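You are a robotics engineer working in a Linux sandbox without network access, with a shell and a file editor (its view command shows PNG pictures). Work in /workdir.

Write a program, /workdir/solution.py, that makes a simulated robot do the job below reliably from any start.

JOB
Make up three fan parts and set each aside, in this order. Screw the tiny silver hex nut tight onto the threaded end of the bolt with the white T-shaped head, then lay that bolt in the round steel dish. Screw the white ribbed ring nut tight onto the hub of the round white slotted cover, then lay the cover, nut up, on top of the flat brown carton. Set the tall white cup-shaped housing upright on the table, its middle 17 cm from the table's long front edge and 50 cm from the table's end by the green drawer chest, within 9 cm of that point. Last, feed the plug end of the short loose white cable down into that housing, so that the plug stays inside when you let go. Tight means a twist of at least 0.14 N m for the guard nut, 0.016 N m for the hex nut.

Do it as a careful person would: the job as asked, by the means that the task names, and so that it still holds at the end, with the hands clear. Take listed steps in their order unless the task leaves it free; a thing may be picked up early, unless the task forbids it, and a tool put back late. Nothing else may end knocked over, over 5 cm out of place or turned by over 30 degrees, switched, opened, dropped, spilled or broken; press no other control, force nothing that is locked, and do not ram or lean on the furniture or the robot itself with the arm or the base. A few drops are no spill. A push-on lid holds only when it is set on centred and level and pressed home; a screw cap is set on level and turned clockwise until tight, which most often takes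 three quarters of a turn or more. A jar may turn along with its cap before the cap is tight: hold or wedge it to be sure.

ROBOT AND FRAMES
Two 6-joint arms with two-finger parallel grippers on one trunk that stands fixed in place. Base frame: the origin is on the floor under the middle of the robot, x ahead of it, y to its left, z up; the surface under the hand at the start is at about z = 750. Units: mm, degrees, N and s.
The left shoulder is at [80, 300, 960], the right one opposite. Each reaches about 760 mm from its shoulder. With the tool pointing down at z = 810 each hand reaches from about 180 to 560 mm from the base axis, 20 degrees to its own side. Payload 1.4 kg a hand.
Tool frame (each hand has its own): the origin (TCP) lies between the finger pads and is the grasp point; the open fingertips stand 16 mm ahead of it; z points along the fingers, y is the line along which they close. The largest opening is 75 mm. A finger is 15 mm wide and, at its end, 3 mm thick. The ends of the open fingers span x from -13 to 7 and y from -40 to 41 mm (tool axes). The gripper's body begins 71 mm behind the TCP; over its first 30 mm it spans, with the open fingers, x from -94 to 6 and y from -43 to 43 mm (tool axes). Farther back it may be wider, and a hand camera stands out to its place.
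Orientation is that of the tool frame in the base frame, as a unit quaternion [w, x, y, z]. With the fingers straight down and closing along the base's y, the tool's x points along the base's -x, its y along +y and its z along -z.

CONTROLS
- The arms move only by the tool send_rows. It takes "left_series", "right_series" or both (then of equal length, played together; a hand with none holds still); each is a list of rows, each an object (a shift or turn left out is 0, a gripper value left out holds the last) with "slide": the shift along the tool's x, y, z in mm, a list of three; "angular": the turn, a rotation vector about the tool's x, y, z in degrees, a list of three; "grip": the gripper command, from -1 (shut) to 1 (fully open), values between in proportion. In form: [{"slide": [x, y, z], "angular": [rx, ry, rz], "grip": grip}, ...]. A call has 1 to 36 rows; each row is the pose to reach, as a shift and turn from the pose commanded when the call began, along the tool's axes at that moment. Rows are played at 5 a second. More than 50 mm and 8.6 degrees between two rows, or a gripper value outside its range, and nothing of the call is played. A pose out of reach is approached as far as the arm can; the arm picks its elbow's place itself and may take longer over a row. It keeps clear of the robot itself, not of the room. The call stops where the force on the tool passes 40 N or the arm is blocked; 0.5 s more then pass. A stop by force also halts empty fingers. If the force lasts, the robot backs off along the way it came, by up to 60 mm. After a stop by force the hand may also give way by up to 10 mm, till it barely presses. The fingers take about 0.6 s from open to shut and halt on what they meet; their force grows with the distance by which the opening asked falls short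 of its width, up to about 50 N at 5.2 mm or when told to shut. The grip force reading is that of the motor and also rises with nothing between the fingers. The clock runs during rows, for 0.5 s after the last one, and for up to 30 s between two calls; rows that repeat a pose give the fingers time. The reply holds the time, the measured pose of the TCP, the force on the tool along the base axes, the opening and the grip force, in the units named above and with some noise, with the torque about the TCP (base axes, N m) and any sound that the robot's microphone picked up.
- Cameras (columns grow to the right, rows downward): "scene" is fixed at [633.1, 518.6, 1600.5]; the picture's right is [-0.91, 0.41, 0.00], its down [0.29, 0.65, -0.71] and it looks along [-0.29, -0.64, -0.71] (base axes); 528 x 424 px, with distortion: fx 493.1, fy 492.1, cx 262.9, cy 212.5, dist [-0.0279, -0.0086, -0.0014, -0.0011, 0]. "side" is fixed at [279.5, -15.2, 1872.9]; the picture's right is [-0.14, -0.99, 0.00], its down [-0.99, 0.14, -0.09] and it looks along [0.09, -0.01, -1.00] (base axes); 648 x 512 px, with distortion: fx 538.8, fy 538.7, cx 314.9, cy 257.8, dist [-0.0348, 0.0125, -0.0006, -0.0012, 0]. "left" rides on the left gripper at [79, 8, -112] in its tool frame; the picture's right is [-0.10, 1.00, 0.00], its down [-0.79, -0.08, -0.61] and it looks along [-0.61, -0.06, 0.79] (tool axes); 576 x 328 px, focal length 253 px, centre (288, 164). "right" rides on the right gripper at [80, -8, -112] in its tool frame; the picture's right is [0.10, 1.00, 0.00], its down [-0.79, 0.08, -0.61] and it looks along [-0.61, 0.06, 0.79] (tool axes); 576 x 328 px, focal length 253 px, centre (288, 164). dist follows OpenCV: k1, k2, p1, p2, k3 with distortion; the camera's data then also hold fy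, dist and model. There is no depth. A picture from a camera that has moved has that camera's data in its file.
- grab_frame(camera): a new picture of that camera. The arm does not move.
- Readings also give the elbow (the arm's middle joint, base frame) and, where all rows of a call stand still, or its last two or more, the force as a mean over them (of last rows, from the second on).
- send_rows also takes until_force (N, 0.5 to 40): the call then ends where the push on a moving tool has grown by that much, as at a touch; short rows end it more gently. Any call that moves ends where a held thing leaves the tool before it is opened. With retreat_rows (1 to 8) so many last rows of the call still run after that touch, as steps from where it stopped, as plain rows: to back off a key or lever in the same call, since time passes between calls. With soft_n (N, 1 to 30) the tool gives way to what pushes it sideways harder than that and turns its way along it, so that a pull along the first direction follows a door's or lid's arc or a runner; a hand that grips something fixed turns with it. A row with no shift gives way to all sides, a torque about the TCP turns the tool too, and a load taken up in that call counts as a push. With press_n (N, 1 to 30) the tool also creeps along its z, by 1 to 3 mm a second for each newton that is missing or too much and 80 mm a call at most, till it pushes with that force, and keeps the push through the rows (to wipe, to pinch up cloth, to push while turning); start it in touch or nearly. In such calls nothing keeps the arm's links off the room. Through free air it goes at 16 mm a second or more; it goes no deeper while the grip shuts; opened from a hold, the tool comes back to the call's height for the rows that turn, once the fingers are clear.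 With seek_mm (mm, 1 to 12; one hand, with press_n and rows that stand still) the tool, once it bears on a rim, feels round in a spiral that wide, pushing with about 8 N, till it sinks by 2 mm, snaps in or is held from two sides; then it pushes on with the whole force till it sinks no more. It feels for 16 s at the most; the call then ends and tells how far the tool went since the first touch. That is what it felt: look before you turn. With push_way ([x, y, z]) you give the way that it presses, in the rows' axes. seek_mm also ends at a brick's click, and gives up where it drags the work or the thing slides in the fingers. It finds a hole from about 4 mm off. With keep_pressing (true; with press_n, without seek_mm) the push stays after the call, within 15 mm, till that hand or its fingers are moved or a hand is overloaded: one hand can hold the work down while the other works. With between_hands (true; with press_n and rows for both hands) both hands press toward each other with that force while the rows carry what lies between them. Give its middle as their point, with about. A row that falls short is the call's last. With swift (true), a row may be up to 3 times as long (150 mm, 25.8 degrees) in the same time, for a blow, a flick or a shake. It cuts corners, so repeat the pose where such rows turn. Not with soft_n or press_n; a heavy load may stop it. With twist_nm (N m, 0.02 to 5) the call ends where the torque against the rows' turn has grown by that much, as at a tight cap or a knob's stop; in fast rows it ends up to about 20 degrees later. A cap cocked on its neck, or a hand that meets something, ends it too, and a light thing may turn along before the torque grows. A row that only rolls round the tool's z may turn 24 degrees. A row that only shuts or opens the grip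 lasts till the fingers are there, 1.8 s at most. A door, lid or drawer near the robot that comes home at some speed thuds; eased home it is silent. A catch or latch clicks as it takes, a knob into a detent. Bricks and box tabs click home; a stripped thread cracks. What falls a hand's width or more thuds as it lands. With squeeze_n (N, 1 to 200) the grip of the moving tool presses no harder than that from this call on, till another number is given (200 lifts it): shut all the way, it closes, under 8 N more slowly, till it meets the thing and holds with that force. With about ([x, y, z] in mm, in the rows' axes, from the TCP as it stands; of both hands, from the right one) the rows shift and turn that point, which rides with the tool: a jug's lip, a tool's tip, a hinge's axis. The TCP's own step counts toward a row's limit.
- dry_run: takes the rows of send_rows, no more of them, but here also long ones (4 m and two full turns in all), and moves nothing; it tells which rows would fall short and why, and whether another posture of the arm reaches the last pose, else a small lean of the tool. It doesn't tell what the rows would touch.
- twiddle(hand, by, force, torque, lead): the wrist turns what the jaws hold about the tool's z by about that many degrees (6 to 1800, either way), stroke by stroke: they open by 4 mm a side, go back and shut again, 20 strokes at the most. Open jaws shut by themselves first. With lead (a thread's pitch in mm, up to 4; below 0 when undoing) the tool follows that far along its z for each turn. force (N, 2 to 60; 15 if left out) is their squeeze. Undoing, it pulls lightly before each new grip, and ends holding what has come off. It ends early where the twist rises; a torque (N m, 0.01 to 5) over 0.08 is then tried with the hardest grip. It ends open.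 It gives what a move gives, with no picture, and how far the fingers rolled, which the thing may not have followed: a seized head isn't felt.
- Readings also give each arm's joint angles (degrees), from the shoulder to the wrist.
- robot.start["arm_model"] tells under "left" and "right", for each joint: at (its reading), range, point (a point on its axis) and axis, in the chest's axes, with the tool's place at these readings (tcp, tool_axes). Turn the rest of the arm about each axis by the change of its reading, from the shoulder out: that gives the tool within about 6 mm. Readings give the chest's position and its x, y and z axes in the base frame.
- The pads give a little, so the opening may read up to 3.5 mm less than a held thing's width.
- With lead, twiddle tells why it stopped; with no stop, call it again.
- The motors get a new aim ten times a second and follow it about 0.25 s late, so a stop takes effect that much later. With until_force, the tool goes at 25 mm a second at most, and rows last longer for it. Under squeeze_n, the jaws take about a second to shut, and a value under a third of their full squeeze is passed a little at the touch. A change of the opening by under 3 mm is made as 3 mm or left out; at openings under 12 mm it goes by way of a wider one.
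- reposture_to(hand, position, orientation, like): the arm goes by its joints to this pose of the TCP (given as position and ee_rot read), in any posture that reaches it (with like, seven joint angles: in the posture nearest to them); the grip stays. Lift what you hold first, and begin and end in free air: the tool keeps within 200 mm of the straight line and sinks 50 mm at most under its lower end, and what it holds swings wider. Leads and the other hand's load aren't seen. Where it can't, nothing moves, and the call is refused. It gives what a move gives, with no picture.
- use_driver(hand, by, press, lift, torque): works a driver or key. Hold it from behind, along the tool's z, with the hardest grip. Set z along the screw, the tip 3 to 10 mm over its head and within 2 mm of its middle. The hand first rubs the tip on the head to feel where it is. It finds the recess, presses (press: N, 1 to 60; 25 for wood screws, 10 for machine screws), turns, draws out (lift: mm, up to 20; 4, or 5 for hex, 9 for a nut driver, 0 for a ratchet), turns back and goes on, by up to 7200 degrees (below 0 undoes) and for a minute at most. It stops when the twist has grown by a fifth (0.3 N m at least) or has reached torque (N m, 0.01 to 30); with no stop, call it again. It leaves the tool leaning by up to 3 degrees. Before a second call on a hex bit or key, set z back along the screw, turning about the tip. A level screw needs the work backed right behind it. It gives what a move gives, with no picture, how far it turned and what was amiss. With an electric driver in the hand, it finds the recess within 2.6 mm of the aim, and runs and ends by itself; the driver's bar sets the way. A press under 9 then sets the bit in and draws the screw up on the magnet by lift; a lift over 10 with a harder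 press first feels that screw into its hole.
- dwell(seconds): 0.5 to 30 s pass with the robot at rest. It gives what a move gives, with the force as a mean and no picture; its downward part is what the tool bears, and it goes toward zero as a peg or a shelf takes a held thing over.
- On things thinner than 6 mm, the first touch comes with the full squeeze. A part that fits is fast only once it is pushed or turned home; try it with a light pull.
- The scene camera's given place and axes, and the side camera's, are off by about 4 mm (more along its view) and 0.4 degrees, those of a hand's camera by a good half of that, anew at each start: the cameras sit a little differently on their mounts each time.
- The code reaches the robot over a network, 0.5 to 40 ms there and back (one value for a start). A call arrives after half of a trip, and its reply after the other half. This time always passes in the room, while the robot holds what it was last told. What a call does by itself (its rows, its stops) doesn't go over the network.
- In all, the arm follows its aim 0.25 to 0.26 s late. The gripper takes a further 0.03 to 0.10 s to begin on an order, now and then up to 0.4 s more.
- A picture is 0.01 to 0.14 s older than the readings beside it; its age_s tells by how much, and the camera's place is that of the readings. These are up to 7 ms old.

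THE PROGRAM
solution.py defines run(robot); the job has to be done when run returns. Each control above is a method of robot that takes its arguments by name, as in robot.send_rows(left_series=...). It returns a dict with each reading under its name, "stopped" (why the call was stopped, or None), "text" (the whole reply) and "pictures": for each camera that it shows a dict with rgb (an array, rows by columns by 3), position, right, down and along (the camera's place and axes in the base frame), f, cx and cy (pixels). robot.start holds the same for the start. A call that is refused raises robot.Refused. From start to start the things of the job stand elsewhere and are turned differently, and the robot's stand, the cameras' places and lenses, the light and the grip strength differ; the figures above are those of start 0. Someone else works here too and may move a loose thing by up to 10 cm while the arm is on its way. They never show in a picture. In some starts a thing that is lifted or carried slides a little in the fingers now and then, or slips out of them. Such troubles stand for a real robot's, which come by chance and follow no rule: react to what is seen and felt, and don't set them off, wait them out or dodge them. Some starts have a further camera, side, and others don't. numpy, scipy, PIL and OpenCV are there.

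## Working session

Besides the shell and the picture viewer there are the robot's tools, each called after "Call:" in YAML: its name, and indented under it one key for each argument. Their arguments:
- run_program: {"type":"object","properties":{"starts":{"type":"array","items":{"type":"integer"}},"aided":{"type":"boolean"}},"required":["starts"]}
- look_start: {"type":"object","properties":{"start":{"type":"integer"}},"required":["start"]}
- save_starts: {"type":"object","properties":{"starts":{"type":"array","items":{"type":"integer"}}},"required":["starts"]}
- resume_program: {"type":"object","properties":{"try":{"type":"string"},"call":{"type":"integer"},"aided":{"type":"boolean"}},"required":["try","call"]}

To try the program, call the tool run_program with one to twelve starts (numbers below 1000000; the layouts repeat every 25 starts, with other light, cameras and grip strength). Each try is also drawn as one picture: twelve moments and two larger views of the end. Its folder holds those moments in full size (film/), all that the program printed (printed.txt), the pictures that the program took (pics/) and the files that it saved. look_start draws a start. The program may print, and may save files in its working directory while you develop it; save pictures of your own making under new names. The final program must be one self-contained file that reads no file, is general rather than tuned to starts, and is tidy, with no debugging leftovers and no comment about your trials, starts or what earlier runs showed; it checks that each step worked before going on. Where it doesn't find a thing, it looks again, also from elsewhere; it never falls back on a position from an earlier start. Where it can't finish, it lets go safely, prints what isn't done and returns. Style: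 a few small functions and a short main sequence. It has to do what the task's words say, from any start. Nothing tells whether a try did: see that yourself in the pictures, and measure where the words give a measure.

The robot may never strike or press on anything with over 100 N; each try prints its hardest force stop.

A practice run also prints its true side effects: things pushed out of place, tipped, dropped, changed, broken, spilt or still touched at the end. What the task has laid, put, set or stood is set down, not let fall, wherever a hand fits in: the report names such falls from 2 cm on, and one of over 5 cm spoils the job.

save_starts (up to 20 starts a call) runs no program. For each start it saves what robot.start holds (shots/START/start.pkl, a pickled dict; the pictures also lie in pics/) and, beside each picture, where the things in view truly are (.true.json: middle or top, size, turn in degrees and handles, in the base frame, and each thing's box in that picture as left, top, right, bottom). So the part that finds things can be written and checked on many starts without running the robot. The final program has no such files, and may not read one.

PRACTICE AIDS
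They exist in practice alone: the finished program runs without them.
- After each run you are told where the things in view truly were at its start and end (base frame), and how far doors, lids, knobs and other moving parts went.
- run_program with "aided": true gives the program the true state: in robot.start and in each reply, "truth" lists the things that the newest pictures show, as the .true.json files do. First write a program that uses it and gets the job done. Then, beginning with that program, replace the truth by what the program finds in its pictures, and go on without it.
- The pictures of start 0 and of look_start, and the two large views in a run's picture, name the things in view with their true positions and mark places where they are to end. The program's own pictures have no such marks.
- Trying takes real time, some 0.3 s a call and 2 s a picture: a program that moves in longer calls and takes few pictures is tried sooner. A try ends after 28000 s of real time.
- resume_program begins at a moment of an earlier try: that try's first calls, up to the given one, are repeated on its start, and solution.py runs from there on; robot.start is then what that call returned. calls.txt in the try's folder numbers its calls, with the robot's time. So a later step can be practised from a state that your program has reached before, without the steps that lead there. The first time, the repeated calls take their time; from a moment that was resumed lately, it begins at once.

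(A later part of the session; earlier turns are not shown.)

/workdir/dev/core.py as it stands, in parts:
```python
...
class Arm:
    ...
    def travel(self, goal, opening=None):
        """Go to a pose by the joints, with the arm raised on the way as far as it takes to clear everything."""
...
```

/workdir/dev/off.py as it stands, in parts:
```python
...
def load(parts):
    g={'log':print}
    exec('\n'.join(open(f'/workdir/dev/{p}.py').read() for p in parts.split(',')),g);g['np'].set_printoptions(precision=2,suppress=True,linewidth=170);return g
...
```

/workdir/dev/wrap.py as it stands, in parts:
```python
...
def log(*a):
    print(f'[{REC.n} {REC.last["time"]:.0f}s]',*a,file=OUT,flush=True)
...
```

Call:
run_program:
  starts: [0,6,14,2,4,15]
  aided: true

```text
start 0: the program ran to its end; ended at 563 s after 222 calls; force stops 0; side effects: none; picture: runs/022_start0/film.png
truly, at the start (base frame, mm): wing bolt middle [310.0, 41.0, 755.0], turned 0.0 degrees; steel screw dish top [570.0, 0.0, 751.0], turned -90.0 degrees; front cover middle [343.0, -184.0, 765.0], turned -136.0 degrees; flat carton middle [350.0, 190.0, 775.0], turned 0.0 degrees; motor cowl middle [546.0, -222.0, 831.0], turned -150.0 degrees; table's front leaf top [310.0, -30.0, 750.0], turned -90.0 degrees; cable plug middle [387.0, -392.0, 753.0], turned 80.0 degrees; white cable middle [393.0, -294.0, 752.0]; insulating tape middle [490.0, 310.0, 759.0], turned -90.0 degrees; pliers middle [301.0, 362.0, 758.0], turned 0.0 degrees; paint brush middle [560.0, 405.0, 757.0], turned 7.0 degrees; crank wheel middle [309.0, -532.0, 785.0], turned to 0.0 degrees (shut 0.0, open 360.0); hex nut middle [310.0, -70.0, 753.0], turned -90.0 degrees; guard nut middle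 [390.0, -50.0, 757.0], turned -90.0 degrees; fan motor middle [313.0, -573.0, 789.0], turned -90.0 degrees; swing knob middle [617.0, -489.0, 758.0], turned -113.0 degrees
truly, at the end (base frame, mm): wing bolt middle [554.0, 35.0, 763.0], turned 44.0 degrees; steel screw dish top [546.0, 3.0, 751.0], turned -109.0 degrees; front cover middle [343.0, -184.0, 765.0], turned -136.0 degrees; flat carton middle [350.0, 190.0, 775.0], turned 0.0 degrees; motor cowl middle [546.0, -222.0, 831.0], turned -150.0 degrees; table's front leaf top [310.0, -30.0, 750.0], turned -90.0 degrees; cable plug middle [387.0, -392.0, 753.0], turned 80.0 degrees; crank wheel middle [309.0, -532.0, 785.0], turned to 0.0 degrees (shut 0.0, open 360.0); pliers middle [301.0, 362.0, 758.0], turned 0.0 degrees; fan motor middle [313.0, -573.0, 789.0], turned -90.0 degrees; white motor lead middle [280.0, -604.0, 762.0]; yellow motor lead middle [278.0, -603.0, 758.0]; red motor lead middle [288.0, -606.0, 758.0]; blue motor lead middle [280.0, -609.0, 754.0]; white cable middle [393.0, -294.0, 752.0]; motor shaft middle [350.0, -684.0, 789.0], turned to -0.1 degrees (shut 0.0, open 360.0)
truly, parts that move: crank wheel turns from 0 (shut) to 360 (open) degrees: 0 at the start, 0 to 0 on the way, 0 at the end; motor shaft turns from 0 (shut) to 360 (open) degrees: -0.1 at the start, -0.1 to -0.1 on the way, -0.1 at the end

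start 6: the program ran to its end; ended at 361 s after 156 calls; force stops 0; side effects: none; picture: runs/022_start6/film.png
truly, at the start (base frame, mm): wing bolt middle [460.0, -9.0, 755.0], turned 0.0 degrees; steel screw dish top [705.0, -108.0, 751.0], turned -91.0 degrees; front cover middle [485.0, -273.0, 765.0], turned -7.0 degrees; flat carton middle [500.0, 140.0, 775.0], turned 0.0 degrees; motor cowl middle [696.0, -272.0, 831.0], turned -150.0 degrees; table's front leaf top [460.0, -80.0, 750.0], turned -90.0 degrees; cable plug middle [407.0, -502.0, 753.0], turned 147.0 degrees; pliers middle [451.0, 312.0, 758.0], turned 0.0 degrees; white cable middle [320.0, -459.0, 743.0]; hex nut middle [460.0, -120.0, 753.0], turned -90.0 degrees; guard nut middle [540.0, -100.0, 757.0], turned -90.0 degrees; insulating tape middle [640.0, 260.0, 759.0], turned -90.0 degrees; crank wheel middle [459.0, -582.0, 785.0], turned to 0.0 degrees (shut 0.0, open 360.0); paint brush middle [710.0, 355.0, 757.0], turned 7.0 degrees; fan motor middle [463.0, -623.0, 789.0], turned -90.0 degrees; yellow motor lead middle [428.0, -653.0, 758.0]
truly, at the end (base frame, mm): wing bolt middle [691.0, -121.0, 757.0], turned -64.0 degrees; steel screw dish top [705.0, -108.0, 751.0], turned -91.0 degrees; front cover middle [485.0, -273.0, 765.0], turned -7.0 degrees; flat carton middle [500.0, 141.0, 775.0], turned 0.0 degrees; motor cowl middle [696.0, -272.0, 831.0], turned -150.0 degrees; table's front leaf top [460.0, -80.0, 750.0], turned -90.0 degrees; cable plug middle [407.0, -502.0, 753.0], turned 147.0 degrees; white cable middle [320.0, -459.0, 743.0]; pliers middle [451.0, 312.0, 758.0], turned 0.0 degrees; crank wheel middle [459.0, -582.0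, 785.0], turned to 0.0 degrees (shut 0.0, open 360.0); white motor lead middle [430.0, -654.0, 762.0]; yellow motor lead middle [428.0, -653.0, 758.0]; red motor lead middle [438.0, -656.0, 758.0]; blue motor lead middle [430.0, -659.0, 754.0]; fan motor middle [463.0, -623.0, 789.0], turned -90.0 degrees; motor shaft middle [500.0, -734.0, 789.0], turned to -0.1 degrees (shut 0.0, open 360.0)
truly, parts that move: crank wheel turns from 0 (shut) to 360 (open) degrees: 0 at the start, 0 to 0 on the way, 0 at the end; motor shaft turns from 0 (shut) to 360 (open) degrees: -0.1 at the start, -0.1 to -0.1 on the way, -0.1 at the end

start 14: the program ran to its end; ended at 310 s after 134 calls; force stops 0; side effects: screw dish is still touched; picture: runs/022_start14/film.png
truly, at the start (base frame, mm): wing bolt middle [360.0, 141.0, 755.0], turned 0.0 degrees; steel screw dish top [620.0, 100.0, 751.0], turned -90.0 degrees; front cover middle [390.0, -73.0, 765.0], turned -5.0 degrees; flat carton middle [400.0, 290.0, 775.0], turned 0.0 degrees; motor cowl middle [596.0, -122.0, 831.0], turned -150.0 degrees; table's front leaf top [360.0, 70.0, 750.0], turned -90.0 degrees; cable plug middle [279.0, -210.0, 753.0], turned 116.0 degrees; crank wheel middle [359.0, -432.0, 785.0], turned to 0.0 degrees (shut 0.0, open 360.0); fan motor middle [363.0, -473.0, 789.0], turned -90.0 degrees; pliers middle [351.0, 462.0, 758.0], turned 0.0 degrees; insulating tape middle [540.0, 410.0, 759.0], turned -90.0 degrees; white motor lead middle [330.0, -504.0, 762.0]; yellow motor lead middle [328.0, -503.0, 758.0]; white cable middle [226.0, -129.0, 743.0]; guard nut middle [440.0, 50.0, 757.0], turned -90.0 degrees; motor shaft middle [400.0, -584.0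, 789.0], turned to -0.1 degrees (shut 0.0, open 360.0)
truly, at the end (base frame, mm): wing bolt middle [612.0, 100.0, 757.0], turned 69.0 degrees; steel screw dish top [620.0, 100.0, 751.0], turned -90.0 degrees; front cover middle [390.0, -73.0, 765.0], turned -5.0 degrees; flat carton middle [400.0, 290.0, 775.0], turned 0.0 degrees; motor cowl middle [596.0, -122.0, 831.0], turned -150.0 degrees; table's front leaf top [360.0, 70.0, 750.0], turned -90.0 degrees; cable plug middle [279.0, -210.0, 753.0], turned 116.0 degrees; steel screw dish middle [620.0, 100.0, 760.0], turned -90.0 degrees; hex nut middle [633.0, 92.0, 757.0], turned -111.0 degrees; guard nut middle [440.0, 50.0, 757.0], turned -90.0 degrees; swing link middle [778.0, 96.0, 751.0], turned -65.0 degrees; crank wheel middle [359.0, -432.0, 785.0], turned to 0.0 degrees (shut 0.0, open 360.0); white motor lead middle [330.0, -504.0, 762.0]; yellow motor lead middle [328.0, -503.0, 758.0]; blue motor lead middle [330.0, -509.0, 754.0]; fan motor middle [363.0, -473.0, 789.0], turned -90.0 degrees
truly, parts that move: crank wheel turns from 0 (shut) to 360 (open) degrees: 0 at the start, 0 to 0 on the way, 0 at the end; motor shaft turns from 0 (shut) to 360 (open) degrees: -0.1 at the start, -0.1 to -0.1 on the way, -0.1 at the end

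start 2: the program ran to its end; ended at 312 s after 151 calls; force stops 0; side effects: guard nut is still touched; picture: runs/022_start2/film.png
truly, at the start (base frame, mm): wing bolt middle [360.0, 41.0, 755.0], turned 0.0 degrees; steel screw dish top [620.0, 0.0, 751.0], turned -90.0 degrees; front cover middle [346.0, -174.0, 765.0], turned -155.0 degrees; flat carton middle [400.0, 190.0, 775.0], turned 0.0 degrees; motor cowl middle [596.0, -222.0, 831.0], turned -150.0 degrees; table's front leaf top [360.0, -30.0, 750.0], turned -90.0 degrees; cable plug middle [455.0, -260.0, 753.0], turned 102.0 degrees; white cable middle [387.0, -238.0, 754.0]; pliers middle [351.0, 362.0, 758.0], turned 0.0 degrees; insulating tape middle [540.0, 310.0, 759.0], turned -90.0 degrees; crank wheel middle [359.0, -532.0, 785.0], turned to 0.0 degrees (shut 0.0, open 360.0); hex nut middle [360.0, -70.0, 753.0], turned -90.0 degrees; paint brush middle [610.0, 405.0, 757.0], turned 7.0 degrees; guard nut middle [440.0, -50.0, 757.0], turned -90.0 degrees; fan motor middle [363.0, -573.0, 789.0], turned -90.0 degrees; black wire middle [658.0, -554.0, 753.0]
truly, at the end (base frame, mm): wing bolt middle [360.0, 41.0, 755.0], turned 0.0 degrees; steel screw dish top [620.0, 0.0, 751.0], turned -90.0 degrees; front cover middle [359.0, -171.0, 765.0], turned 102.0 degrees; flat carton middle [400.0, 190.0, 775.0], turned 0.0 degrees; motor cowl middle [596.0, -222.0, 831.0], turned -150.0 degrees; table's front leaf top [360.0, -30.0, 750.0], turned -90.0 degrees; cable plug middle [455.0, -260.0, 753.0], turned 102.0 degrees; guard nut middle [360.0, -176.0, 778.0], turned 148.0 degrees; white cable middle [388.0, -239.0, 754.0]; pliers middle [351.0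, 362.0, 758.0], turned 0.0 degrees; steel screw dish middle [620.0, 0.0, 760.0], turned -90.0 degrees; crank wheel middle [359.0, -532.0, 785.0], turned to 0.0 degrees (shut 0.0, open 360.0); insulating tape middle [540.0, 310.0, 759.0], turned -90.0 degrees; fan motor middle [363.0, -573.0, 789.0], turned -90.0 degrees; swing knob middle [667.0, -489.0, 758.0], turned -113.0 degrees; paint brush middle [610.0, 405.0, 757.0], turned 7.0 degrees
truly, parts that move: crank wheel turns from 0 (shut) to 360 (open) degrees: 0 at the start, 0 to 0 on the way, 0 at the end; motor shaft turns from 0 (shut) to 360 (open) degrees: -0.1 at the start, -0.1 to -0.1 on the way, -0.1 at the end

start 4: the program ran to its end; ended at 201 s after 99 calls; force stops 0; side effects: none; picture: runs/022_start4/film.png
truly, at the start (base frame, mm): wing bolt middle [310.0, 41.0, 755.0], turned 0.0 degrees; steel screw dish top [570.0, 0.0, 751.0], turned -90.0 degrees; front cover middle [351.0, -208.0, 765.0], turned 89.0 degrees; flat carton middle [350.0, 190.0, 775.0], turned 0.0 degrees; motor cowl middle [546.0, -222.0, 831.0], turned -150.0 degrees; table's front leaf top [310.0, -30.0, 750.0], turned -90.0 degrees; cable plug middle [335.0, -356.0, 753.0], turned 74.0 degrees; white cable middle [392.0, -280.0, 752.0]; insulating tape middle [490.0, 310.0, 759.0], turned -90.0 degrees; pliers middle [301.0, 362.0, 758.0], turned 0.0 degrees; paint brush middle [560.0, 405.0, 757.0], turned 7.0 degrees; crank wheel middle [309.0, -532.0, 785.0], turned to 0.0 degrees (shut 0.0, open 360.0); hex nut middle [310.0, -70.0, 753.0], turned -90.0 degrees; guard nut middle [390.0, -50.0, 757.0], turned -90.0 degrees; fan motor middle [313.0, -573.0, 789.0], turned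 -90.0 degrees; swing knob middle [617.0, -489.0, 758.0], turned -113.0 degrees
truly, at the end (base frame, mm): wing bolt middle [310.0, 41.0, 755.0], turned 0.0 degrees; steel screw dish top [570.0, 0.0, 751.0], turned -90.0 degrees; front cover middle [351.0, -208.0, 765.0], turned 89.0 degrees; flat carton middle [350.0, 190.0, 775.0], turned 0.0 degrees; motor cowl middle [479.0, -152.0, 831.0], turned -165.0 degrees; table's front leaf top [310.0, -30.0, 750.0], turned -90.0 degrees; cable plug middle [335.0, -356.0, 753.0], turned 74.0 degrees; white cable middle [392.0, -280.0, 752.0]; pliers middle [301.0, 362.0, 758.0], turned 0.0 degrees; hex nut middle [310.0, -70.0, 753.0], turned -90.0 degrees; guard nut middle [390.0, -50.0, 757.0], turned -90.0 degrees; crank wheel middle [309.0, -532.0, 785.0], turned to 0.0 degrees (shut 0.0, open 360.0); insulating tape middle [490.0, 310.0, 759.0], turned -90.0 degrees; fan motor middle [313.0, -573.0, 789.0], turned -90.0 degrees; swing knob middle [617.0, -489.0, 758.0], turned -113.0 degrees; steel screw dish middle [570.0, 0.0, 760.0], turned -90.0 degrees
truly, parts that move: crank wheel turns from 0 (shut) to 360 (open) degrees: 0 at the start, 0 to 0 on the way, 0 at the end; motor shaft turns from 0 (shut) to 360 (open) degrees: -0.1 at the start, -0.1 to -0.1 on the way, -0.1 at the end

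start 15: the program ran to its end; ended at 181 s after 88 calls; force stops 0; side effects: motor cowl is still touched; picture: runs/022_start15/film.png
truly, at the start (base frame, mm): wing bolt middle [410.0, 41.0, 755.0], turned 0.0 degrees; steel screw dish top [670.0, 0.0, 751.0], turned -90.0 degrees; front cover middle [439.0, -209.0, 765.0], turned -58.0 degrees; flat carton middle [450.0, 190.0, 775.0], turned 0.0 degrees; motor cowl middle [646.0, -222.0, 831.0], turned -150.0 degrees; table's front leaf top [410.0, -30.0, 750.0], turned -90.0 degrees; cable plug middle [393.0, -361.0, 753.0], turned 102.0 degrees; white cable middle [362.0, -268.0, 752.0]; pliers middle [401.0, 362.0, 758.0], turned 0.0 degrees; insulating tape middle [590.0, 310.0, 759.0], turned -90.0 degrees; crank wheel middle [409.0, -532.0, 785.0], turned to 0.0 degrees (shut 0.0, open 360.0); hex nut middle [410.0, -70.0, 753.0], turned -90.0 degrees; guard nut middle [490.0, -50.0, 757.0], turned -90.0 degrees; fan motor middle [413.0, -573.0, 789.0], turned -90.0 degrees; paint brush middle [660.0, 405.0, 757.0], turned 7.0 degrees; swing knob middle [717.0, -489.0, 758.0], turned -113.0 degrees
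truly, at the end (base frame, mm): wing bolt middle [410.0, 41.0, 755.0], turned 0.0 degrees; steel screw dish top [670.0, 0.0, 751.0], turned -90.0 degrees; front cover middle [439.0, -209.0, 765.0], turned -58.0 degrees; flat carton middle [450.0, 190.0, 775.0], turned 0.0 degrees; motor cowl middle [641.0, -223.0, 831.0], turned -155.0 degrees; table's front leaf top [410.0, -30.0, 750.0], turned -90.0 degrees; cable plug middle [393.0, -361.0, 753.0], turned 102.0 degrees; guard nut middle [490.0, -50.0, 757.0], turned -90.0 degrees; steel screw dish middle [670.0, 0.0, 760.0], turned -90.0 degrees; hex nut middle [410.0, -70.0, 753.0], turned -90.0 degrees; pliers middle [401.0, 362.0, 758.0], turned 0.0 degrees; white cable middle [362.0, -268.0, 752.0]; long screw middle [821.0, -376.0, 753.0], turned 165.0 degrees; swing link middle [828.0, -4.0, 751.0], turned -65.0 degrees; swing knob middle [717.0, -489.0, 758.0], turned -113.0 degrees; tilt joint middle [824.0, -433.0, 762.0], turned 89.0 degrees
truly, parts that move: crank wheel turns from 0 (shut) to 360 (open) degrees: 0 at the start, 0 to 0 on the way, 0 at the end; motor shaft turns from 0 (shut) to 360 (open) degrees: -0.1 at the start, -0.1 to -0.1 on the way, -0.1 at the end
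```

```bash
cd /workdir/runs; sed -n '10,$p' 022_start0/out.txt | cut -c1-230; echo; sed -n '10,$p' 022_start6/out.txt | cut -c1-200 | grep -v regrip; echo; tail -n 22 022_start14/out.txt | cut -c1-200
```

```text
[74 123s] layout 0
[77 159s] located 105 [-0.88  2.01  0.16  0.07  0.03  0.1 ]
[77 159s] bolt [287.68  52.57 761.  ] 270.0 0.65
[81 168s] landed [-0.34  0.19  1.89]
[82 170s] holding bolt 32.0
[86 181s] located 100 [-0.53 -2.    0.75 -0.25  0.19 -0.02]
[86 181s] hex nut [287.79 -72.01 754.7 ] 0.0 0.91
[91 193s] landed [-0.31  0.42 -2.6 ]
[92 195s] holding hex nut 9.6
[94 201s] station [ 239. -120.  870.] 80
[104 224s] shank [ 2.78 -1.97 -1.49] 27.83940763906055 [ 1.04 -0.83 -0.23] [array([2.03, 2.21]), array([0.37, 2.88]), array([-0.82,  0.27]), array([ 1.09, -1.26])]
[104 224s] hex nut's face [286.25 -71.32 755.  ] 0 0.51
[106 230s] nut [ 4.08  0.   14.35] [ 3.1  -0.    9.65] [ 0.27 -0.08 -6.5 ]
[107 233s] pressed [-2.25  0.07  0.06] ([274.0, -136.0, 897.0], -80.0, 15) ([268.0, -131.0, 874.0], 23.0, 17)
[109 241s] turned [1.98 0.91 1.05] ([271.0, -134.0, 892.0], -179.0, 16) ([269.0, -128.0, 870.0], 23.0, 16)
[110 243s] pulled [2.29 0.61 0.23] ([272.0, -139.0, 908.0], -179.0, 14) ([271.0, -134.0, 886.0], 23.0, 13)
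[115 256s] regrip 0 10.0 [2.18 0.15 1.96] ([272.0, -137.0, 900.0], -179.0, 15) ([270.0, -131.0, 878.0], 24.0, 15)
[120 275s] regrip 180 10.4 [ 2.22 -0.64  1.77] ([273.0, -136.0, 900.0], 1.0, 15) ([271.0, -131.0, 879.0], 24.0, 15)
[125 296s] regrip 360 10.0 [ 2.15 -1.03  2.62] ([274.0, -135.0, 899.0], -179.0, 15) ([272.0, -130.0, 878.0], 24.0, 15)
[130 315s] regrip 540 10.0 [1.57 0.17 3.29] ([273.0, -135.0, 898.0], 1.0, 15) ([271.0, -130.0, 877.0], 24.0, 15)
[135 335s] regrip 720 10.0 [1.65 0.1  3.47] ([273.0, -135.0, 898.0], -179.0, 15) ([271.0, -130.0, 877.0], 24.0, 15)
[140 356s] regrip 900 10.0 [1.55 0.32 4.02] ([273.0, -134.0, 897.0], 1.0, 15) ([271.0, -130.0, 877.0], 24.0, 15)
[141 357s] stop right stopped in row 3 (right hand): the torque grew by the amount asked; the commanded pose is now the measured one
[142 361s] stops 912.171392141835 -67.82860785816504 -43.82860785816504 False 10.0 ([271.0, -135.0, 896.0], -33.0, 15) ([269.0, -130.0, 877.0], 23.0, 15)
[146 367s] regrip 912.171392141835 10.0 [1.85 0.62 4.18] ([272.0, -135.0, 896.0], -35.0, 15) ([270.0, -130.0, 877.0], 24.0, 15)
[151 385s] regrip 1056.0 10.0 [ 2.75 -0.45  3.76] ([272.0, -134.0, 895.0], -179.0, 15) ([270.0, -130.0, 876.0], 24.0, 15)
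[156 405s] regrip 1236.0 10.0 [ 2.58 -1.6   4.01] ([273.0, -134.0, 894.0], 1.0, 15) ([271.0, -129.0, 875.0], 24.0, 15)
[157 406s] stop right stopped in row 3 (right hand): the torque grew by the amount asked; the commanded pose is now the measured one
[158 410s] stops 1248.5817811253023 -67.41821887469759 -43.41821887469759 False 10.0 ([272.0, -134.0, 894.0], -34.0, 15) ([270.0, -129.0, 875.0], 24.0, 15)
[162 417s] regrip 1248.5817811253023 10.0 [1.71 0.34 5.04] ([273.0, -134.0, 894.0], -35.0, 15) ([271.0, -129.0, 875.0], 24.0, 15)
[167 435s] regrip 1392.0 10.0 [ 3.2  -0.3   3.39] ([272.0, -133.0, 891.0], -179.0, 16) ([270.0, -128.0, 873.0], 24.0, 16)
[172 455s] regrip 1572.0 10.0 [ 2.85 -1.28  3.94] ([273.0, -132.0, 889.0], 1.0, 16) ([272.0, -127.0, 872.0], 24.0, 16)
[173 456s] stop right stopped in row 3 (right hand): the torque grew by the amount asked; the commanded pose is now the measured one
[174 461s] stops 1582.2909596129698 -69.70904038703029 -45.709040387030285 False 10.0 ([272.0, -132.0, 889.0], -31.0, 16) ([270.0, -128.0, 872.0], 24.0, 16)
[178 467s] regrip 1582.2909596129698 10.0 [2.05 0.96 5.67] ([273.0, -132.0, 889.0], -32.0, 16) ([271.0, -127.0, 872.0], 24.0, 16)
[179 468s] stop right stopped in row 3 (right hand): the torque grew by the amount asked; the commanded pose is now the measured one
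[180 471s] stops 1591.5604692804357 -36.439530719564445 -12.439530719564445 False 10.0 ([272.0, -132.0, 889.0], -66.0, 16) ([270.0, -128.0, 872.0], 24.0, 16)
[184 479s] regrip 1591.5604692804357 10.0 [ 3.21 -0.75  3.37] ([273.0, -131.0, 887.0], -67.0, 17) ([271.0, -126.0, 870.0], 24.0, 17)
[185 480s] stop right stopped in row 3 (right hand): the torque grew by the amount asked; the commanded pose is now the measured one
[186 484s] stops 1595.8714008083864 -68.12859919161374 -44.128599191613745 False 10.0 ([272.0, -131.0, 887.0], -95.0, 17) ([270.0, -127.0, 870.0], 24.0, 17)
[190 490s] regrip 1595.8714008083864 10.0 [1.89 1.14 5.31] ([273.0, -131.0, 886.0], -96.0, 17) ([271.0, -126.0, 869.0], 24.0, 17)
[191 491s] stop right stopped in row 3 (right hand): the torque grew by the amount asked; the commanded pose is now the measured one
[192 494s] stops 1603.4400244421668 -36.55997555783338 -12.559975557833383 False 10.0 ([273.0, -131.0, 887.0], -127.0, 17) ([270.0, -127.0, 870.0], 24.0, 17)
[196 502s] regrip 1603.4400244421668 10.0 [ 3.04 -1.09  3.64] ([274.0, -130.0, 885.0], -128.0, 17) ([272.0, -125.0, 868.0], 25.0, 17)
[201 522s] regrip 1776.0000000000002 10.0 [ 2.61 -1.16  4.42] ([275.0, -129.0, 883.0], 60.0, 17) ([272.0, -124.0, 866.0], 25.0, 17)
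[202 523s] stop right stopped in row 3 (right hand): the torque grew by the amount asked; the commanded pose is now the measured one
[203 527s] stops 1784.8792981193517 -71.12070188064854 -47.12070188064854 False 10.0 ([273.0, -129.0, 882.0], 29.0, 18) ([271.0, -124.0, 865.0], 24.0, 18)
[207 533s] regrip 1784.8792981193517 10.0 [1.75 0.85 5.77] ([274.0, -128.0, 881.0], 29.0, 18) ([272.0, -123.0, 864.0], 25.0, 18)
[208 534s] stop right stopped in row 3 (right hand): the torque grew by the amount asked; the commanded pose is now the measured one
[209 535s] stop right stopped in row 3 (right hand): the torque grew by the amount asked; the commanded pose is now the measured one
[209 535s] stops 1791.3896377999852 -40.61036220001517 -38.87135689384971 True 10.0 ([274.0, -128.0, 881.0], 21.0, 18) ([271.0, -123.0, 864.0], 25.0, 18)
[214 547s] located 151 [-6.04  1.98 -1.92  0.09  0.   -0.13]
[214 547s] dish [544.59  -2.81 768.  ] 0 0.79
[217 554s] set down bolt [  6.13 -20.98   3.2   -3.07  -2.28  -1.42] [0.1 1.  9.9]
[222 563s] ([567.0, 25.0, 758.0], 48.0, 105) ([554.0, 35.0, 763.0], 44.0, 105) ([546.0, 3.0, 751.0], -109.0, None)

[74 125s] layout 6
[77 161s] located 121 [-3.46  1.98 -1.3   0.3   0.02  0.13]
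[77 161s] bolt [456.35   5.35 761.  ] 270.0 0.91
[81 170s] landed [-1.23  0.67 -0.9 ]
[82 172s] holding bolt 31.9
[86 181s] set down bolt [-1.38  1.24  0.23  0.45  0.27  0.28] [-0.5  1.1  3.1]
[92 189s] located 45 [ 1.22  1.    0.97  0.04  0.3  -0.26]
[92 189s] bolt [382.61  21.32 761.  ] 323.0 0.95
[96 199s] landed [-0.26  0.67 -1.55]
[97 200s] holding bolt 31.9
[101 211s] located 128 [-3.13 -1.74 -0.67 -0.09  0.04 -0.13]
[101 211s] hex nut [ 456.25 -119.15  754.7 ] 41.5 0.94
[106 224s] landed [-1.56 -0.15 -3.  ]
[107 226s] holding hex nut 9.6
[109 232s] station [ 369. -120.  870.] 80
[119 254s] shank [-0.19  1.42  0.47] 27.743420583694277 [-0.12 -1.66 -0.26] [array([1.45, 0.94]), array([-0.52,  1.99]), array([-0.29, -0.77]), array([ 0.86, -0.5 ])]
[119 254s] hex nut's face [ 455.95 -119.39  755.  ] 0 0.49
[121 262s] nut [ 4.8   0.   14.11] [ 4.43 -0.    9.42] [ 0.16 -0.14 -6.08]
[122 264s] pressed [ 0.83 -0.54  0.25] ([384.0, -136.0, 899.0], -93.0, 16) ([380.0, -130.0, 877.0], 36.0, 18)
[124 272s] turned [-1.08  3.61  0.69] ([384.0, -135.0, 896.0], 108.0, 16) ([379.0, -129.0, 874.0], 37.0, 18)
[125 274s] pulled [-0.51  3.3  -0.72] ([384.0, -138.0, 908.0], 107.0, 16) ([381.0, -133.0, 886.0], 36.0, 15)
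[141 328s] stop right stopped in row 3 (right hand): the torque grew by the amount asked; the commanded pose is now the measured one
[142 329s] stop right stopped in row 3 (right hand): the torque grew by the amount asked; the commanded pose is now the measured one
[142 329s] stops 373.9029430652012 -66.09705693479879 -62.98124205930457 True 9.9 ([383.0, -137.0, 904.0], 90.0, 16) ([380.0, -133.0, 884.0], 36.0, 15)
[148 343s] located 44 [-4.92  3.01 -1.02  0.09 -0.46 -0.35]
[148 343s] dish [ 699.32 -107.57  768.  ] 0 0.77
[151 350s] set down bolt [-0.44 -2.97 -0.16 -0.34  0.22 -0.15] [1.9 1.2 1.8]
[156 361s] ([672.0, -131.0, 757.0], -65.0, 90) ([691.0, -121.0, 757.0], -64.0, 90) ([705.0, -108.0, 751.0], -91.0, None)

[134 310s] Traceback (most recent call last):
  File "solution.py", line 1204, in run
    try: _main(REC)
         ~~~~~^^^^^
  File "solution.py", line 1161, in run
    fit_hex_nut(b);lay_bolt_in_dish(b);log(tr('hex nut'),tr('wing bolt'),tr('steel screw dish'))
                   ~~~~~~~~~~~~~~~~^^^
  File "solution.py", line 1104, in lay_bolt_in_dish
    set_down(arm, frame)
    ~~~~~~~~^^^^^^^^^^^^
  File "solution.py", line 878, in set_down
    arm.glide(shifted(arm.tool, HOVER * UP), 12)
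    ~~~~~~~~~^^^^^^^^^^^^^^^^^^^^^^^^^^^^^^^^^^^
  File "solution.py", line 216, in glide
    postures = self.line(goal, pace)
  File "solution.py", line 201, in line
    postures.append(self.reach(frame @ inverse(offset), postures[-1]))
                    ~~~~~~~~~~^^^^^^^^^^^^^^^^^^^^^^^^^^^^^^^^^^^^^^^
  File "solution.py", line 190, in reach
    raise Trouble(f"the {self.name} arm can't reach {goal[:3, 3].round()}")
<run_path>.Trouble: the left arm can't reach [598. 105. 829.]
```

```bash
cd /workdir/runs; sed -n '11,$p' 022_start2/out.txt | cut -c1-200; echo; sed -n '11,$p' 022_start4/out.txt | cut -c1-150 | grep -v '^  '; echo; sed -n '11,$p' 022_start15/out.txt | cut -c1-150| grep -v '^    '; grep -A3 stops 022_start14/out.txt | cut -c1-150 | head -8
```

```text
[76 160s] located 108 [-2.24 -1.13 -1.29  0.08 -0.01 -0.15]
[76 160s] housing [ 592.05 -216.93  898.  ] 219.0 0.61
[78 163s] located 294 [-0.6  -1.02 -0.18 -0.08  0.15 -0.17]
[78 163s] cover [ 346.27 -169.09  762.  ] 0 0.86
[80 166s] located 183 [ 0.25 -0.11  1.6  -0.08  0.   -0.07]
[80 166s] cover [ 346.29 -169.2   762.  ] 0 0.85
[83 170s] located 160 [-2.76 -3.11 -1.27  0.07 -0.06 -0.01]
[83 170s] ring nut [431.71 -51.28 763.5 ] 40.0 0.8
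[88 182s] landed [-1.18 -0.74 -0.91]
[89 184s] holding ring nut 45.1
[90 186s] N [ 4.31  0.09 19.42]
[92 191s] located 99 [-0.1   0.66  0.36 -0.03  0.11  0.2 ]
[94 195s] located 164 [ 0.21 -0.68  0.37 -0.1   0.05 -0.26]
[95 200s] above [ 0.08 -0.39 -7.36] 0 45.1 [-0.3  0.2 -0.8] 0.02 ([355.0, -170.0, 794.0], -111.0, 1) ([346.0, -174.0, 765.0], -155.0, 0) 
[97 201s] 0 [-3.57 -0.06 -4.77] 0 45.1 [-1.1 -0.5  1.9] -0.01 ([359.0, -169.0, 792.0], -111.0, 0) ([346.0, -174.0, 765.0], -155.0, 0) 
[98 203s] -8 [-2.64  0.01  0.08] 0 45.1 [ 1.2 -0.4  5.5] 0.0 ([358.0, -169.0, 788.0], -111.0, 0) ([346.0, -174.0, 765.0], -155.0, 0) 
[99 204s] -16 [-2.38 -0.09  0.77] 0 45.1 [-0.1 -0.6  8.9] 0.0 ([358.0, -169.0, 788.0], -111.0, 0) ([346.0, -174.0, 765.0], -155.0, 0) 
[101 207s] back [-10.96   4.61   0.73] -79 45.1 [ 1.4  3.8 11.2] -0.12 ([358.0, -157.0, 788.0], -32.0, 3) ([346.0, -174.0, 765.0], -155.0, 0) 
[102 209s] fw [ 0.44 -2.93  0.98] -20 45.1 [-3.8 -2.1  9.5] 0.11 ([355.0, -171.0, 788.0], -91.0, 3) ([346.0, -174.0, 765.0], -155.0, 0) 
[103 211s] fw [1.67 1.5  4.22] 39 44.8 [2.9 1.4 7.8] 0.1 ([352.0, -172.0, 784.0], -152.0, 0) ([348.0, -174.0, 765.0], -155.0, 0) 
[104 214s] fw [-2.74  4.25  5.07] 100 44.8 [1.8 0.5 6.5] 0.14 ([352.0, -172.0, 783.0], 147.0, 0) ([348.0, -174.0, 765.0], -155.0, 0) 
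[110 226s] regrip [ 1.18 -0.61  5.58] -80 44.0 [-0.1  0.4  0. ] -0.01 ([350.0, -173.0, 784.0], 147.0, 0) ([346.0, -175.0, 765.0], -155.0, 0) 
[111 228s] press [ 0.19 -0.38  7.41] -80 44.0 [-0.9  0.3 13.1] -0.02 ([351.0, -173.0, 783.0], 147.0, 0) ([347.0, -175.0, 765.0], -155.0, 0) 
[112 233s] turned [-0.77 -1.07  9.11] 99 44.0 [ 1.8 -2.5 14.5] 0.12 ([351.0, -173.0, 782.0], -34.0, 0) ([347.0, -175.0, 765.0], -155.0, 0) 
[118 246s] regrip [ 0.91 -0.66  9.33] -80 44.0 [ 1.4  0.5 -0.8] -0.04 ([351.0, -172.0, 782.0], -34.0, 0) ([346.0, -174.0, 765.0], -156.0, 0) 
[119 247s] press [-0.13 -0.19 11.25] -80 44.0 [-0.4 -0.4 13.9] 0.01 ([351.0, -172.0, 782.0], -34.0, 0) ([347.0, -174.0, 765.0], -156.0, 0) 
[120 253s] turned [-1.23 -0.04 13.21] 99 44.0 [ 0.8 -1.5 13.8] 0.11 ([351.0, -172.0, 780.0], 146.0, 0) ([347.0, -174.0, 765.0], -156.0, 0) 
[126 266s] regrip [ 1.29  0.04 14.16] -80 44.0 [0.4 0.7 0.5] 0.02 ([350.0, -172.0, 780.0], 145.0, 0) ([345.0, -174.0, 765.0], -156.0, 0) 
[127 268s] press [ 0.34  0.34 16.56] -80 44.0 [-2.2  0.2 14.2] 0.0 ([351.0, -171.0, 780.0], 145.0, 0) ([346.0, -173.0, 765.0], -156.0, 0) 
[128 274s] turned [-0.9   0.83 18.02] 99 44.0 [ 0.9 -1.2 14.5] 0.1 ([351.0, -171.0, 779.0], -35.0, 0) ([346.0, -173.0, 765.0], -156.0, 0) 
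[134 286s] regrip [ 1.51 -1.11 18.37] -80 44.0 [ 0.7  0.5 -0.4] 0.01 ([350.0, -172.0, 779.0], -36.0, 0) ([345.0, -173.0, 765.0], -157.0, 0) 
[135 288s] press [ 1.   -0.8  20.28] -80 44.0 [-2.1 -0.8 15.1] 0.08 ([350.0, -171.0, 779.0], -36.0, 0) ([346.0, -173.0, 765.0], -157.0, 0) 
[136 295s] stop right stopped in row 17 (right hand): the torque grew by the amount asked; the commanded pose is now the measured one
[136 295s] turned [-1.77 -1.72 18.14] 46 44.0 [-0.4 -0.4  0.3] 0.02 ([354.0, -174.0, 779.0], -163.0, 0) ([349.0, -171.0, 766.0], 151.0, 0) stopped in row 17 (right hand): the torque grew by the amount
[137 297s] press [-5.56 -1.54 21.43] 46 44.0 [-1.7 -1.7 16.1] 0.08 ([357.0, -173.0, 778.0], -163.0, 0) ([352.0, -170.0, 765.0], 151.0, 0) 
[138 298s] 45 [-5.42 -2.02 21.38] 47 44.0 [ 3.  -0.5 15.7] 0.39 ([357.0, -173.0, 778.0], -163.0, 0) ([353.0, -170.0, 765.0], 151.0, 0) 
[139 299s] 49 [-6.4  -1.58 21.63] 51 44.0 [ 2.2 -0.9 16.9] 0.35 ([358.0, -173.0, 778.0], -168.0, 0) ([354.0, -170.0, 765.0], 147.0, 0) 
[140 300s] 53 [-7.62 -1.94 21.31] 55 44.0 [ 2.7 -1.  16.5] 0.35 ([359.0, -172.0, 778.0], -172.0, 0) ([355.0, -169.0, 765.0], 143.0, 0) 
[141 302s] 57 [-8.38 -3.48 21.44] 59 44.0 [ 3.6 -0.2 18. ] 0.37 ([360.0, -174.0, 778.0], -176.0, 0) ([356.0, -170.0, 765.0], 138.0, 0) 
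[142 303s] 61 [-8.53 -3.88 21.39] 63 44.0 [ 4.3 -0.3 17.3] 0.36 ([360.0, -174.0, 778.0], 180.0, 0) ([357.0, -170.0, 765.0], 134.0, 0) 
[143 304s] 65 [-7.97 -4.19 21.58] 67 44.0 [ 6.4 -1.6 18.2] 0.47 ([360.0, -175.0, 778.0], 176.0, 0) ([357.0, -171.0, 765.0], 131.0, 0) 
[144 305s] 69 [-7.95 -4.47 21.49] 71 44.0 [ 3.3 -2.1 17.1] 0.4 ([360.0, -175.0, 778.0], 172.0, 0) ([357.0, -171.0, 765.0], 126.0, 0) 
[145 306s] 73 [-8.06 -4.09 21.5 ] 75 44.0 [ 3.6 -2.4 18.3] 0.39 ([360.0, -175.0, 778.0], 168.0, 0) ([357.0, -171.0, 765.0], 122.0, 0) 
[146 307s] 77 [-8.15 -4.41 21.6 ] 79 44.0 [ 3.8 -1.6 18.2] 0.34 ([360.0, -175.0, 778.0], 164.0, 0) ([358.0, -171.0, 765.0], 118.0, 0) 
[147 309s] 81 [-8.61 -4.22 21.6 ] 83 44.0 [ 3.  -2.9 18.1] 0.41 ([360.0, -175.0, 778.0], 160.0, 0) ([358.0, -170.0, 765.0], 114.0, 0) 
[148 310s] 85 [-8.15 -5.05 21.83] 87 44.0 [ 4.  -2.7 18.4] 0.35 ([360.0, -176.0, 778.0], 156.0, 0) ([359.0, -171.0, 765.0], 110.0, 0) 
[149 311s] 89 [-7.56 -5.27 21.98] 91 44.0 [ 3.4 -3.  20. ] 0.4 ([360.0, -177.0, 778.0], 152.0, 0) ([359.0, -172.0, 765.0], 106.0, 0) 
[150 312s] 93 [-8.04 -4.82 22.02] 95 44.0 [-1.5 -4.9 18.6] 0.42 ([360.0, -176.0, 778.0], 148.0, 0) ([359.0, -171.0, 765.0], 102.0, 0) 

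[76 159s] located 289 [-1.05 -0.75 -1.62  0.06  0.06 -0.01]
[76 159s] housing [ 544.22 -216.05  898.  ] 217.0 0.68
[79 164s] located 261 [-1.44 -1.08 -0.1  -0.12 -0.03 -0.2 ]
[79 164s] housing [ 543.8  -216.31  898.  ] 217.0 0.66
[84 177s] landed [2.25 1.02 4.62]
[85 179s] holding housing 3.8
[89 187s] set down housing [ 1.78 -2.75 -0.35 -0.39 -0.4   0.02] [6.  4.7 6.1]
[93 192s] ([479.0, -152.0, 831.0], -165.0, 0)
[95 194s] located 363 [ 0.39  1.27 -0.86 -0.03 -0.04  0.19]
[95 194s] housing [ 477.57 -147.27  898.  ] 185.5 0.61
[97 198s] located 165 [-0.41  0.92  0.59  0.21  0.13 -0.03]
[97 198s] plug [ 331.05 -349.85  754.  ] 73.0 0.96
[99 201s] located 359 [-0.44 -0.53 -0.75 -0.02 -0.09 -0.14]
[99 201s] plug [ 443.01 -249.32  754.  ] 178.5 0.74
[99 201s] 35 [ 460.28 -249.85  752.  ]
[99 201s] [np.float64(-10.424930926492152), np.float64(169.5750690735078)] 169.5750690735078
[99 201s] Traceback (most recent call last):
ValueError: matmul: Input operand 1 does not have enough dimensions (has 0, gufunc core with signature (n?,k),(k,m?)->(n?,m?) requires 1)


[76 158s] located 43 [-3.07 -0.83 -1.44  0.02 -0.1  -0.18]
[76 158s] housing [ 651.43 -222.34  898.  ] 203.0 0.59
[79 162s] located 45 [-2.34 -1.58 -2.17  0.05  0.27 -0.18]
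[79 162s] housing [ 651.38 -223.12  898.  ] 240.0 0.47
[82 166s] located 61 [-0.53  3.59 -0.09 -0.11  0.07  0.26]
[82 166s] housing [ 651.88 -222.35  898.  ] 251.5 0.5
[87 179s] landed [ 2.1  -0.51  4.37]
[88 181s] holding housing 4.0
[88 181s] Traceback (most recent call last):
  File "solution.py", line 1204, in run
  File "solution.py", line 1159, in run
  File "solution.py", line 1145, in cable_test
  File "solution.py", line 900, in move
  File "solution.py", line 861, in pick_up
  File "solution.py", line 839, in close_on
  File "solution.py", line 216, in glide
  File "solution.py", line 201, in line
  File "solution.py", line 190, in reach
<run_path>.Trouble: the right arm can't reach [ 604. -188.  942.]

[124 289s] stops 203.48079707350854 -56.519202926491445 -54.14108985220166 True 10.0 ([319.0, -141.0, 898.0], -94.0, 17) ([316.0, -135.0, 877.0], 31.0
[129 301s] located 94 [-1.48 -0.04 -1.43  0.07  0.14 -0.06]
[129 301s] dish [619.49 101.99 768.  ] 0 0.86
[132 308s] set down bolt [-0.66  2.61  5.07 -0.04 -0.3   0.56] [-0.5  0.1  2. ]
```

View /workdir/runs/022_start0/film.png

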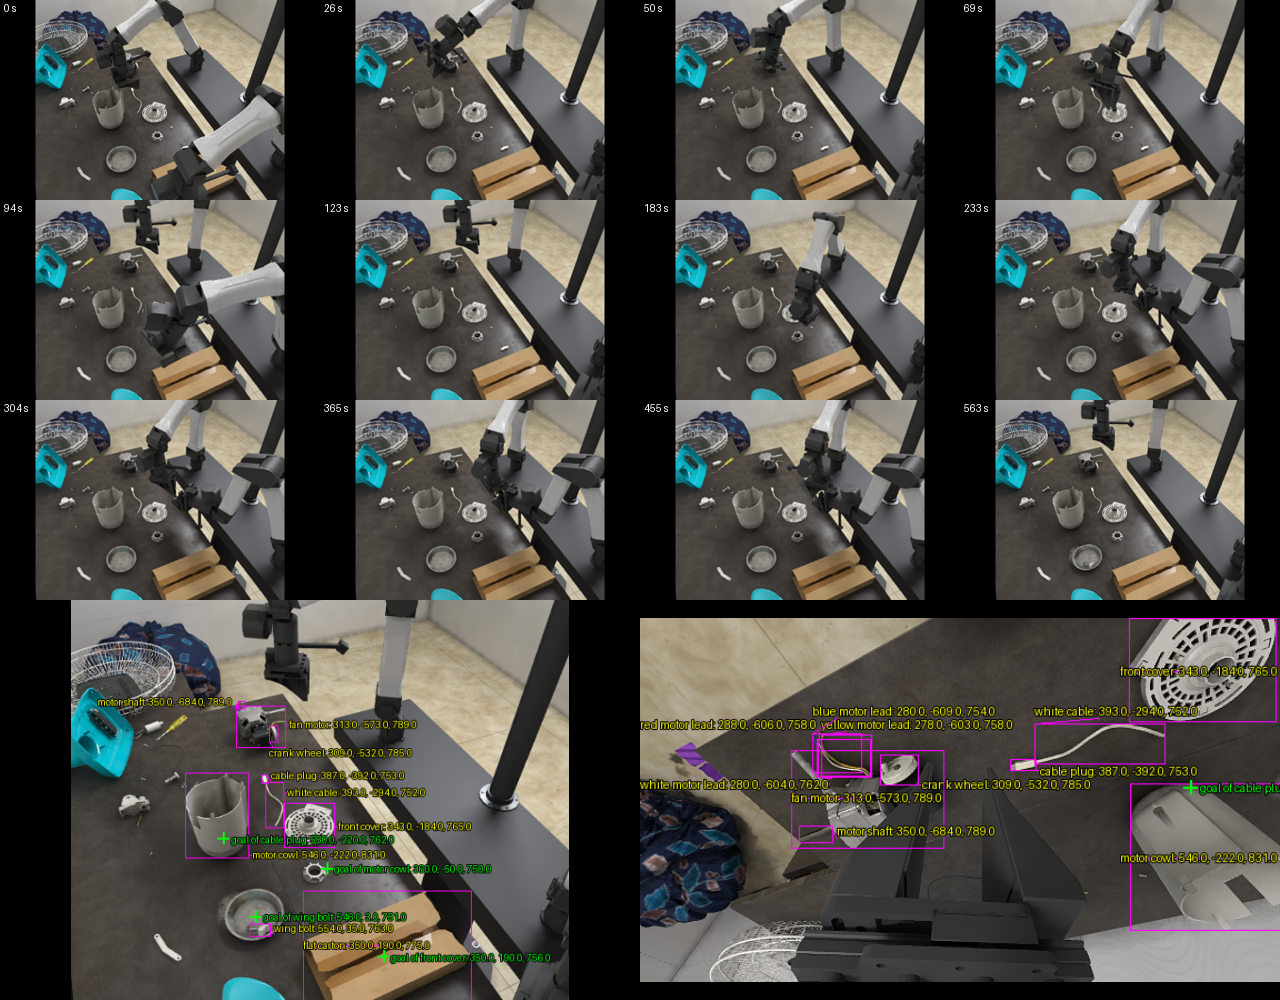

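```bash
cd /workdir/dev
cat > calls.py <<'E'
from off import *
import numpy as np
np.set_printoptions(precision=1,suppress=True,linewidth=200)
run,a,b=sys.argv[1],int(sys.argv[2]),int(sys.argv[3])
st,calls=pickle.load(open(f'/workdir/runs/{run}/rec.pkl','rb'))
for i,(n,k,d) in enumerate(calls[a-1:b],a):
    if n=='send_rows':
        h='left' if 'left_series' in k else 'right'
        print(i,h[0],len(k[h+'_series']),d['time'],np.array(d[h+'_position']),np.array(d[h+'_joint angles']),np.array(d[h+'_ft_force']),d[h+'_grip_width'],d['stopped'] or '',[x for x in d['text'].split('\n') if ':' not in x or 'sound' in x])
    else:print(i,n,k)
E
python3 calls.py 022_start0 210 221; python3 pics.py 022_start0:-2 022_start2:78,80,92,94,96,100 cols=3 zoom=.8
```

```text
210 r 5 536.7 [ 270.  -116.4  897.1] [ 35.    2.3   0.  121.   46.9  69.9 -41.7] [0.6 0.6 0.2] 28.0  []
211 r 8 538.8 [ 277.4 -138.9  949.5] [ 30.7  -0.5   0.  111.4  61.6  69.9 -46.1] [ 0.8  1.4 -1.3] 28.0  []
212 r 19 543.1 [ 247.8 -438.6  971.9] [-35.8  -4.1   0.  109.7  68.7  89.9  -3.9] [ 2.  -2.8  1.1] 28.0  []
213 l 18 547.3 [520.6  35.2 897.8] [30.4 55.6  0.  41.5 62.4 91.9  0.5] [-3.4  1.8 -1.2] 32.0  []
214 grab_frame {'camera': 'left'}
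215 l 6 549.7 [546.7  22.4 830.5] [30.2 66.5  0.  36.2 56.1 91.9  0.4] [-8.2  4.1 -0.8] 32.0  []
216 l 6 551.4 [541.7  28.1 784.5] [30.1 66.6  0.  46.2 47.  92.2  0.3] [ 2.2 -2.3  1.7] 32.0  []
217 l 10 553.9 [542.2  27.3 782.6] [30.1 66.   0.  47.9 45.3 92.3  0.4] [0.1 1.  9.9] 32.0  []
218 l 3 555.0 [541.4  42.2 775.5] [29.1 66.2  0.  48.9 45.7 93.1  0.2] [ 2.9 -2.   2.7] 51.6  []
219 l 5 556.5 [541.6  42.9 775.7] [29.1 66.2  0.  49.  45.7 93.2  0.2] [-2.1  1.2  2.4] 54.8  []
220 l 7 558.5 [537.3  59.9 816.5] [28.  65.   0.  41.6 57.7 94.2  0.2] [-7.   3.3 -1.2] 54.8  []
221 grab_frame {'camera': 'left'}
```

View /workdir/v/a.png

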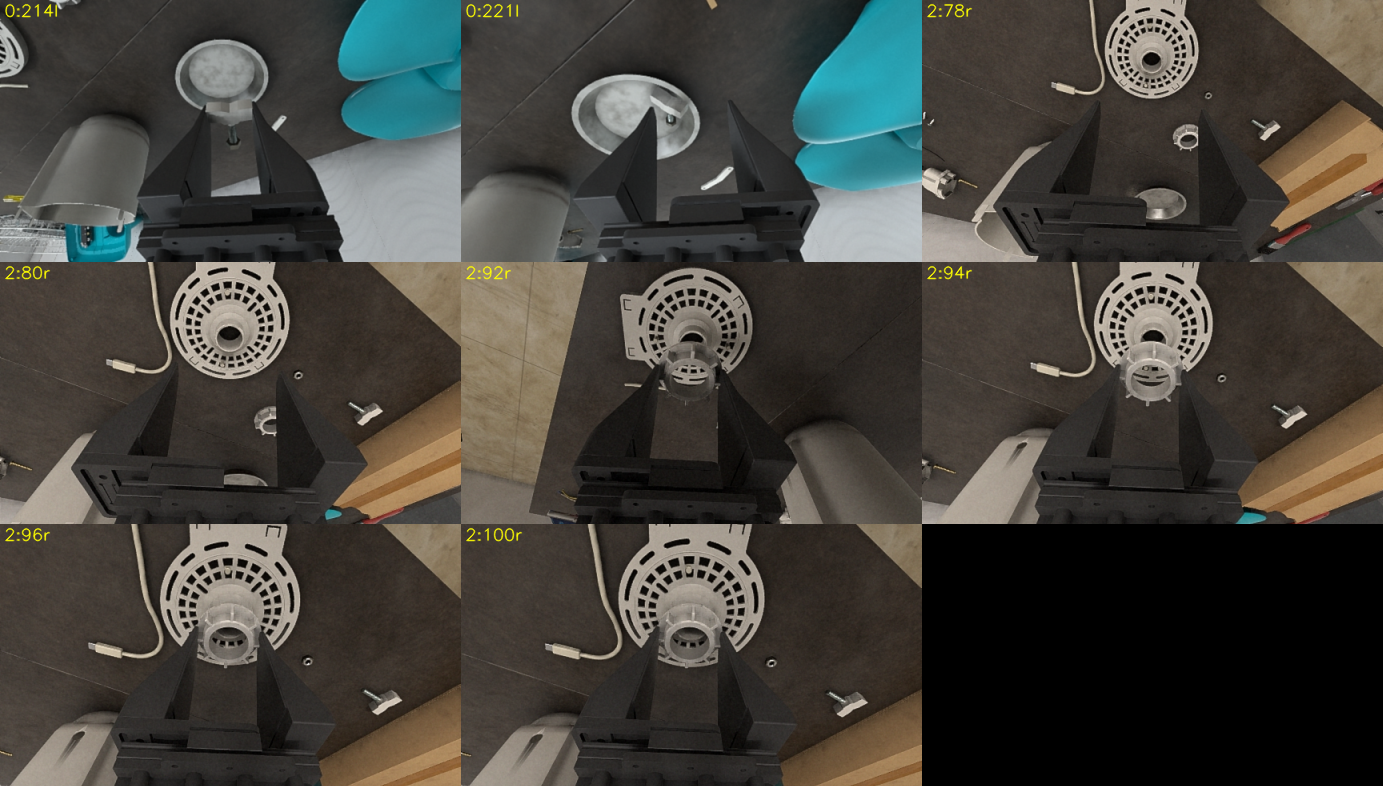

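```bash
cd /workdir/dev
python3 pics.py 022_start15:76,79,82 022_start4:76,79,95,97,99,93 cols=3 zoom=.8
```

```text
(no output)
```

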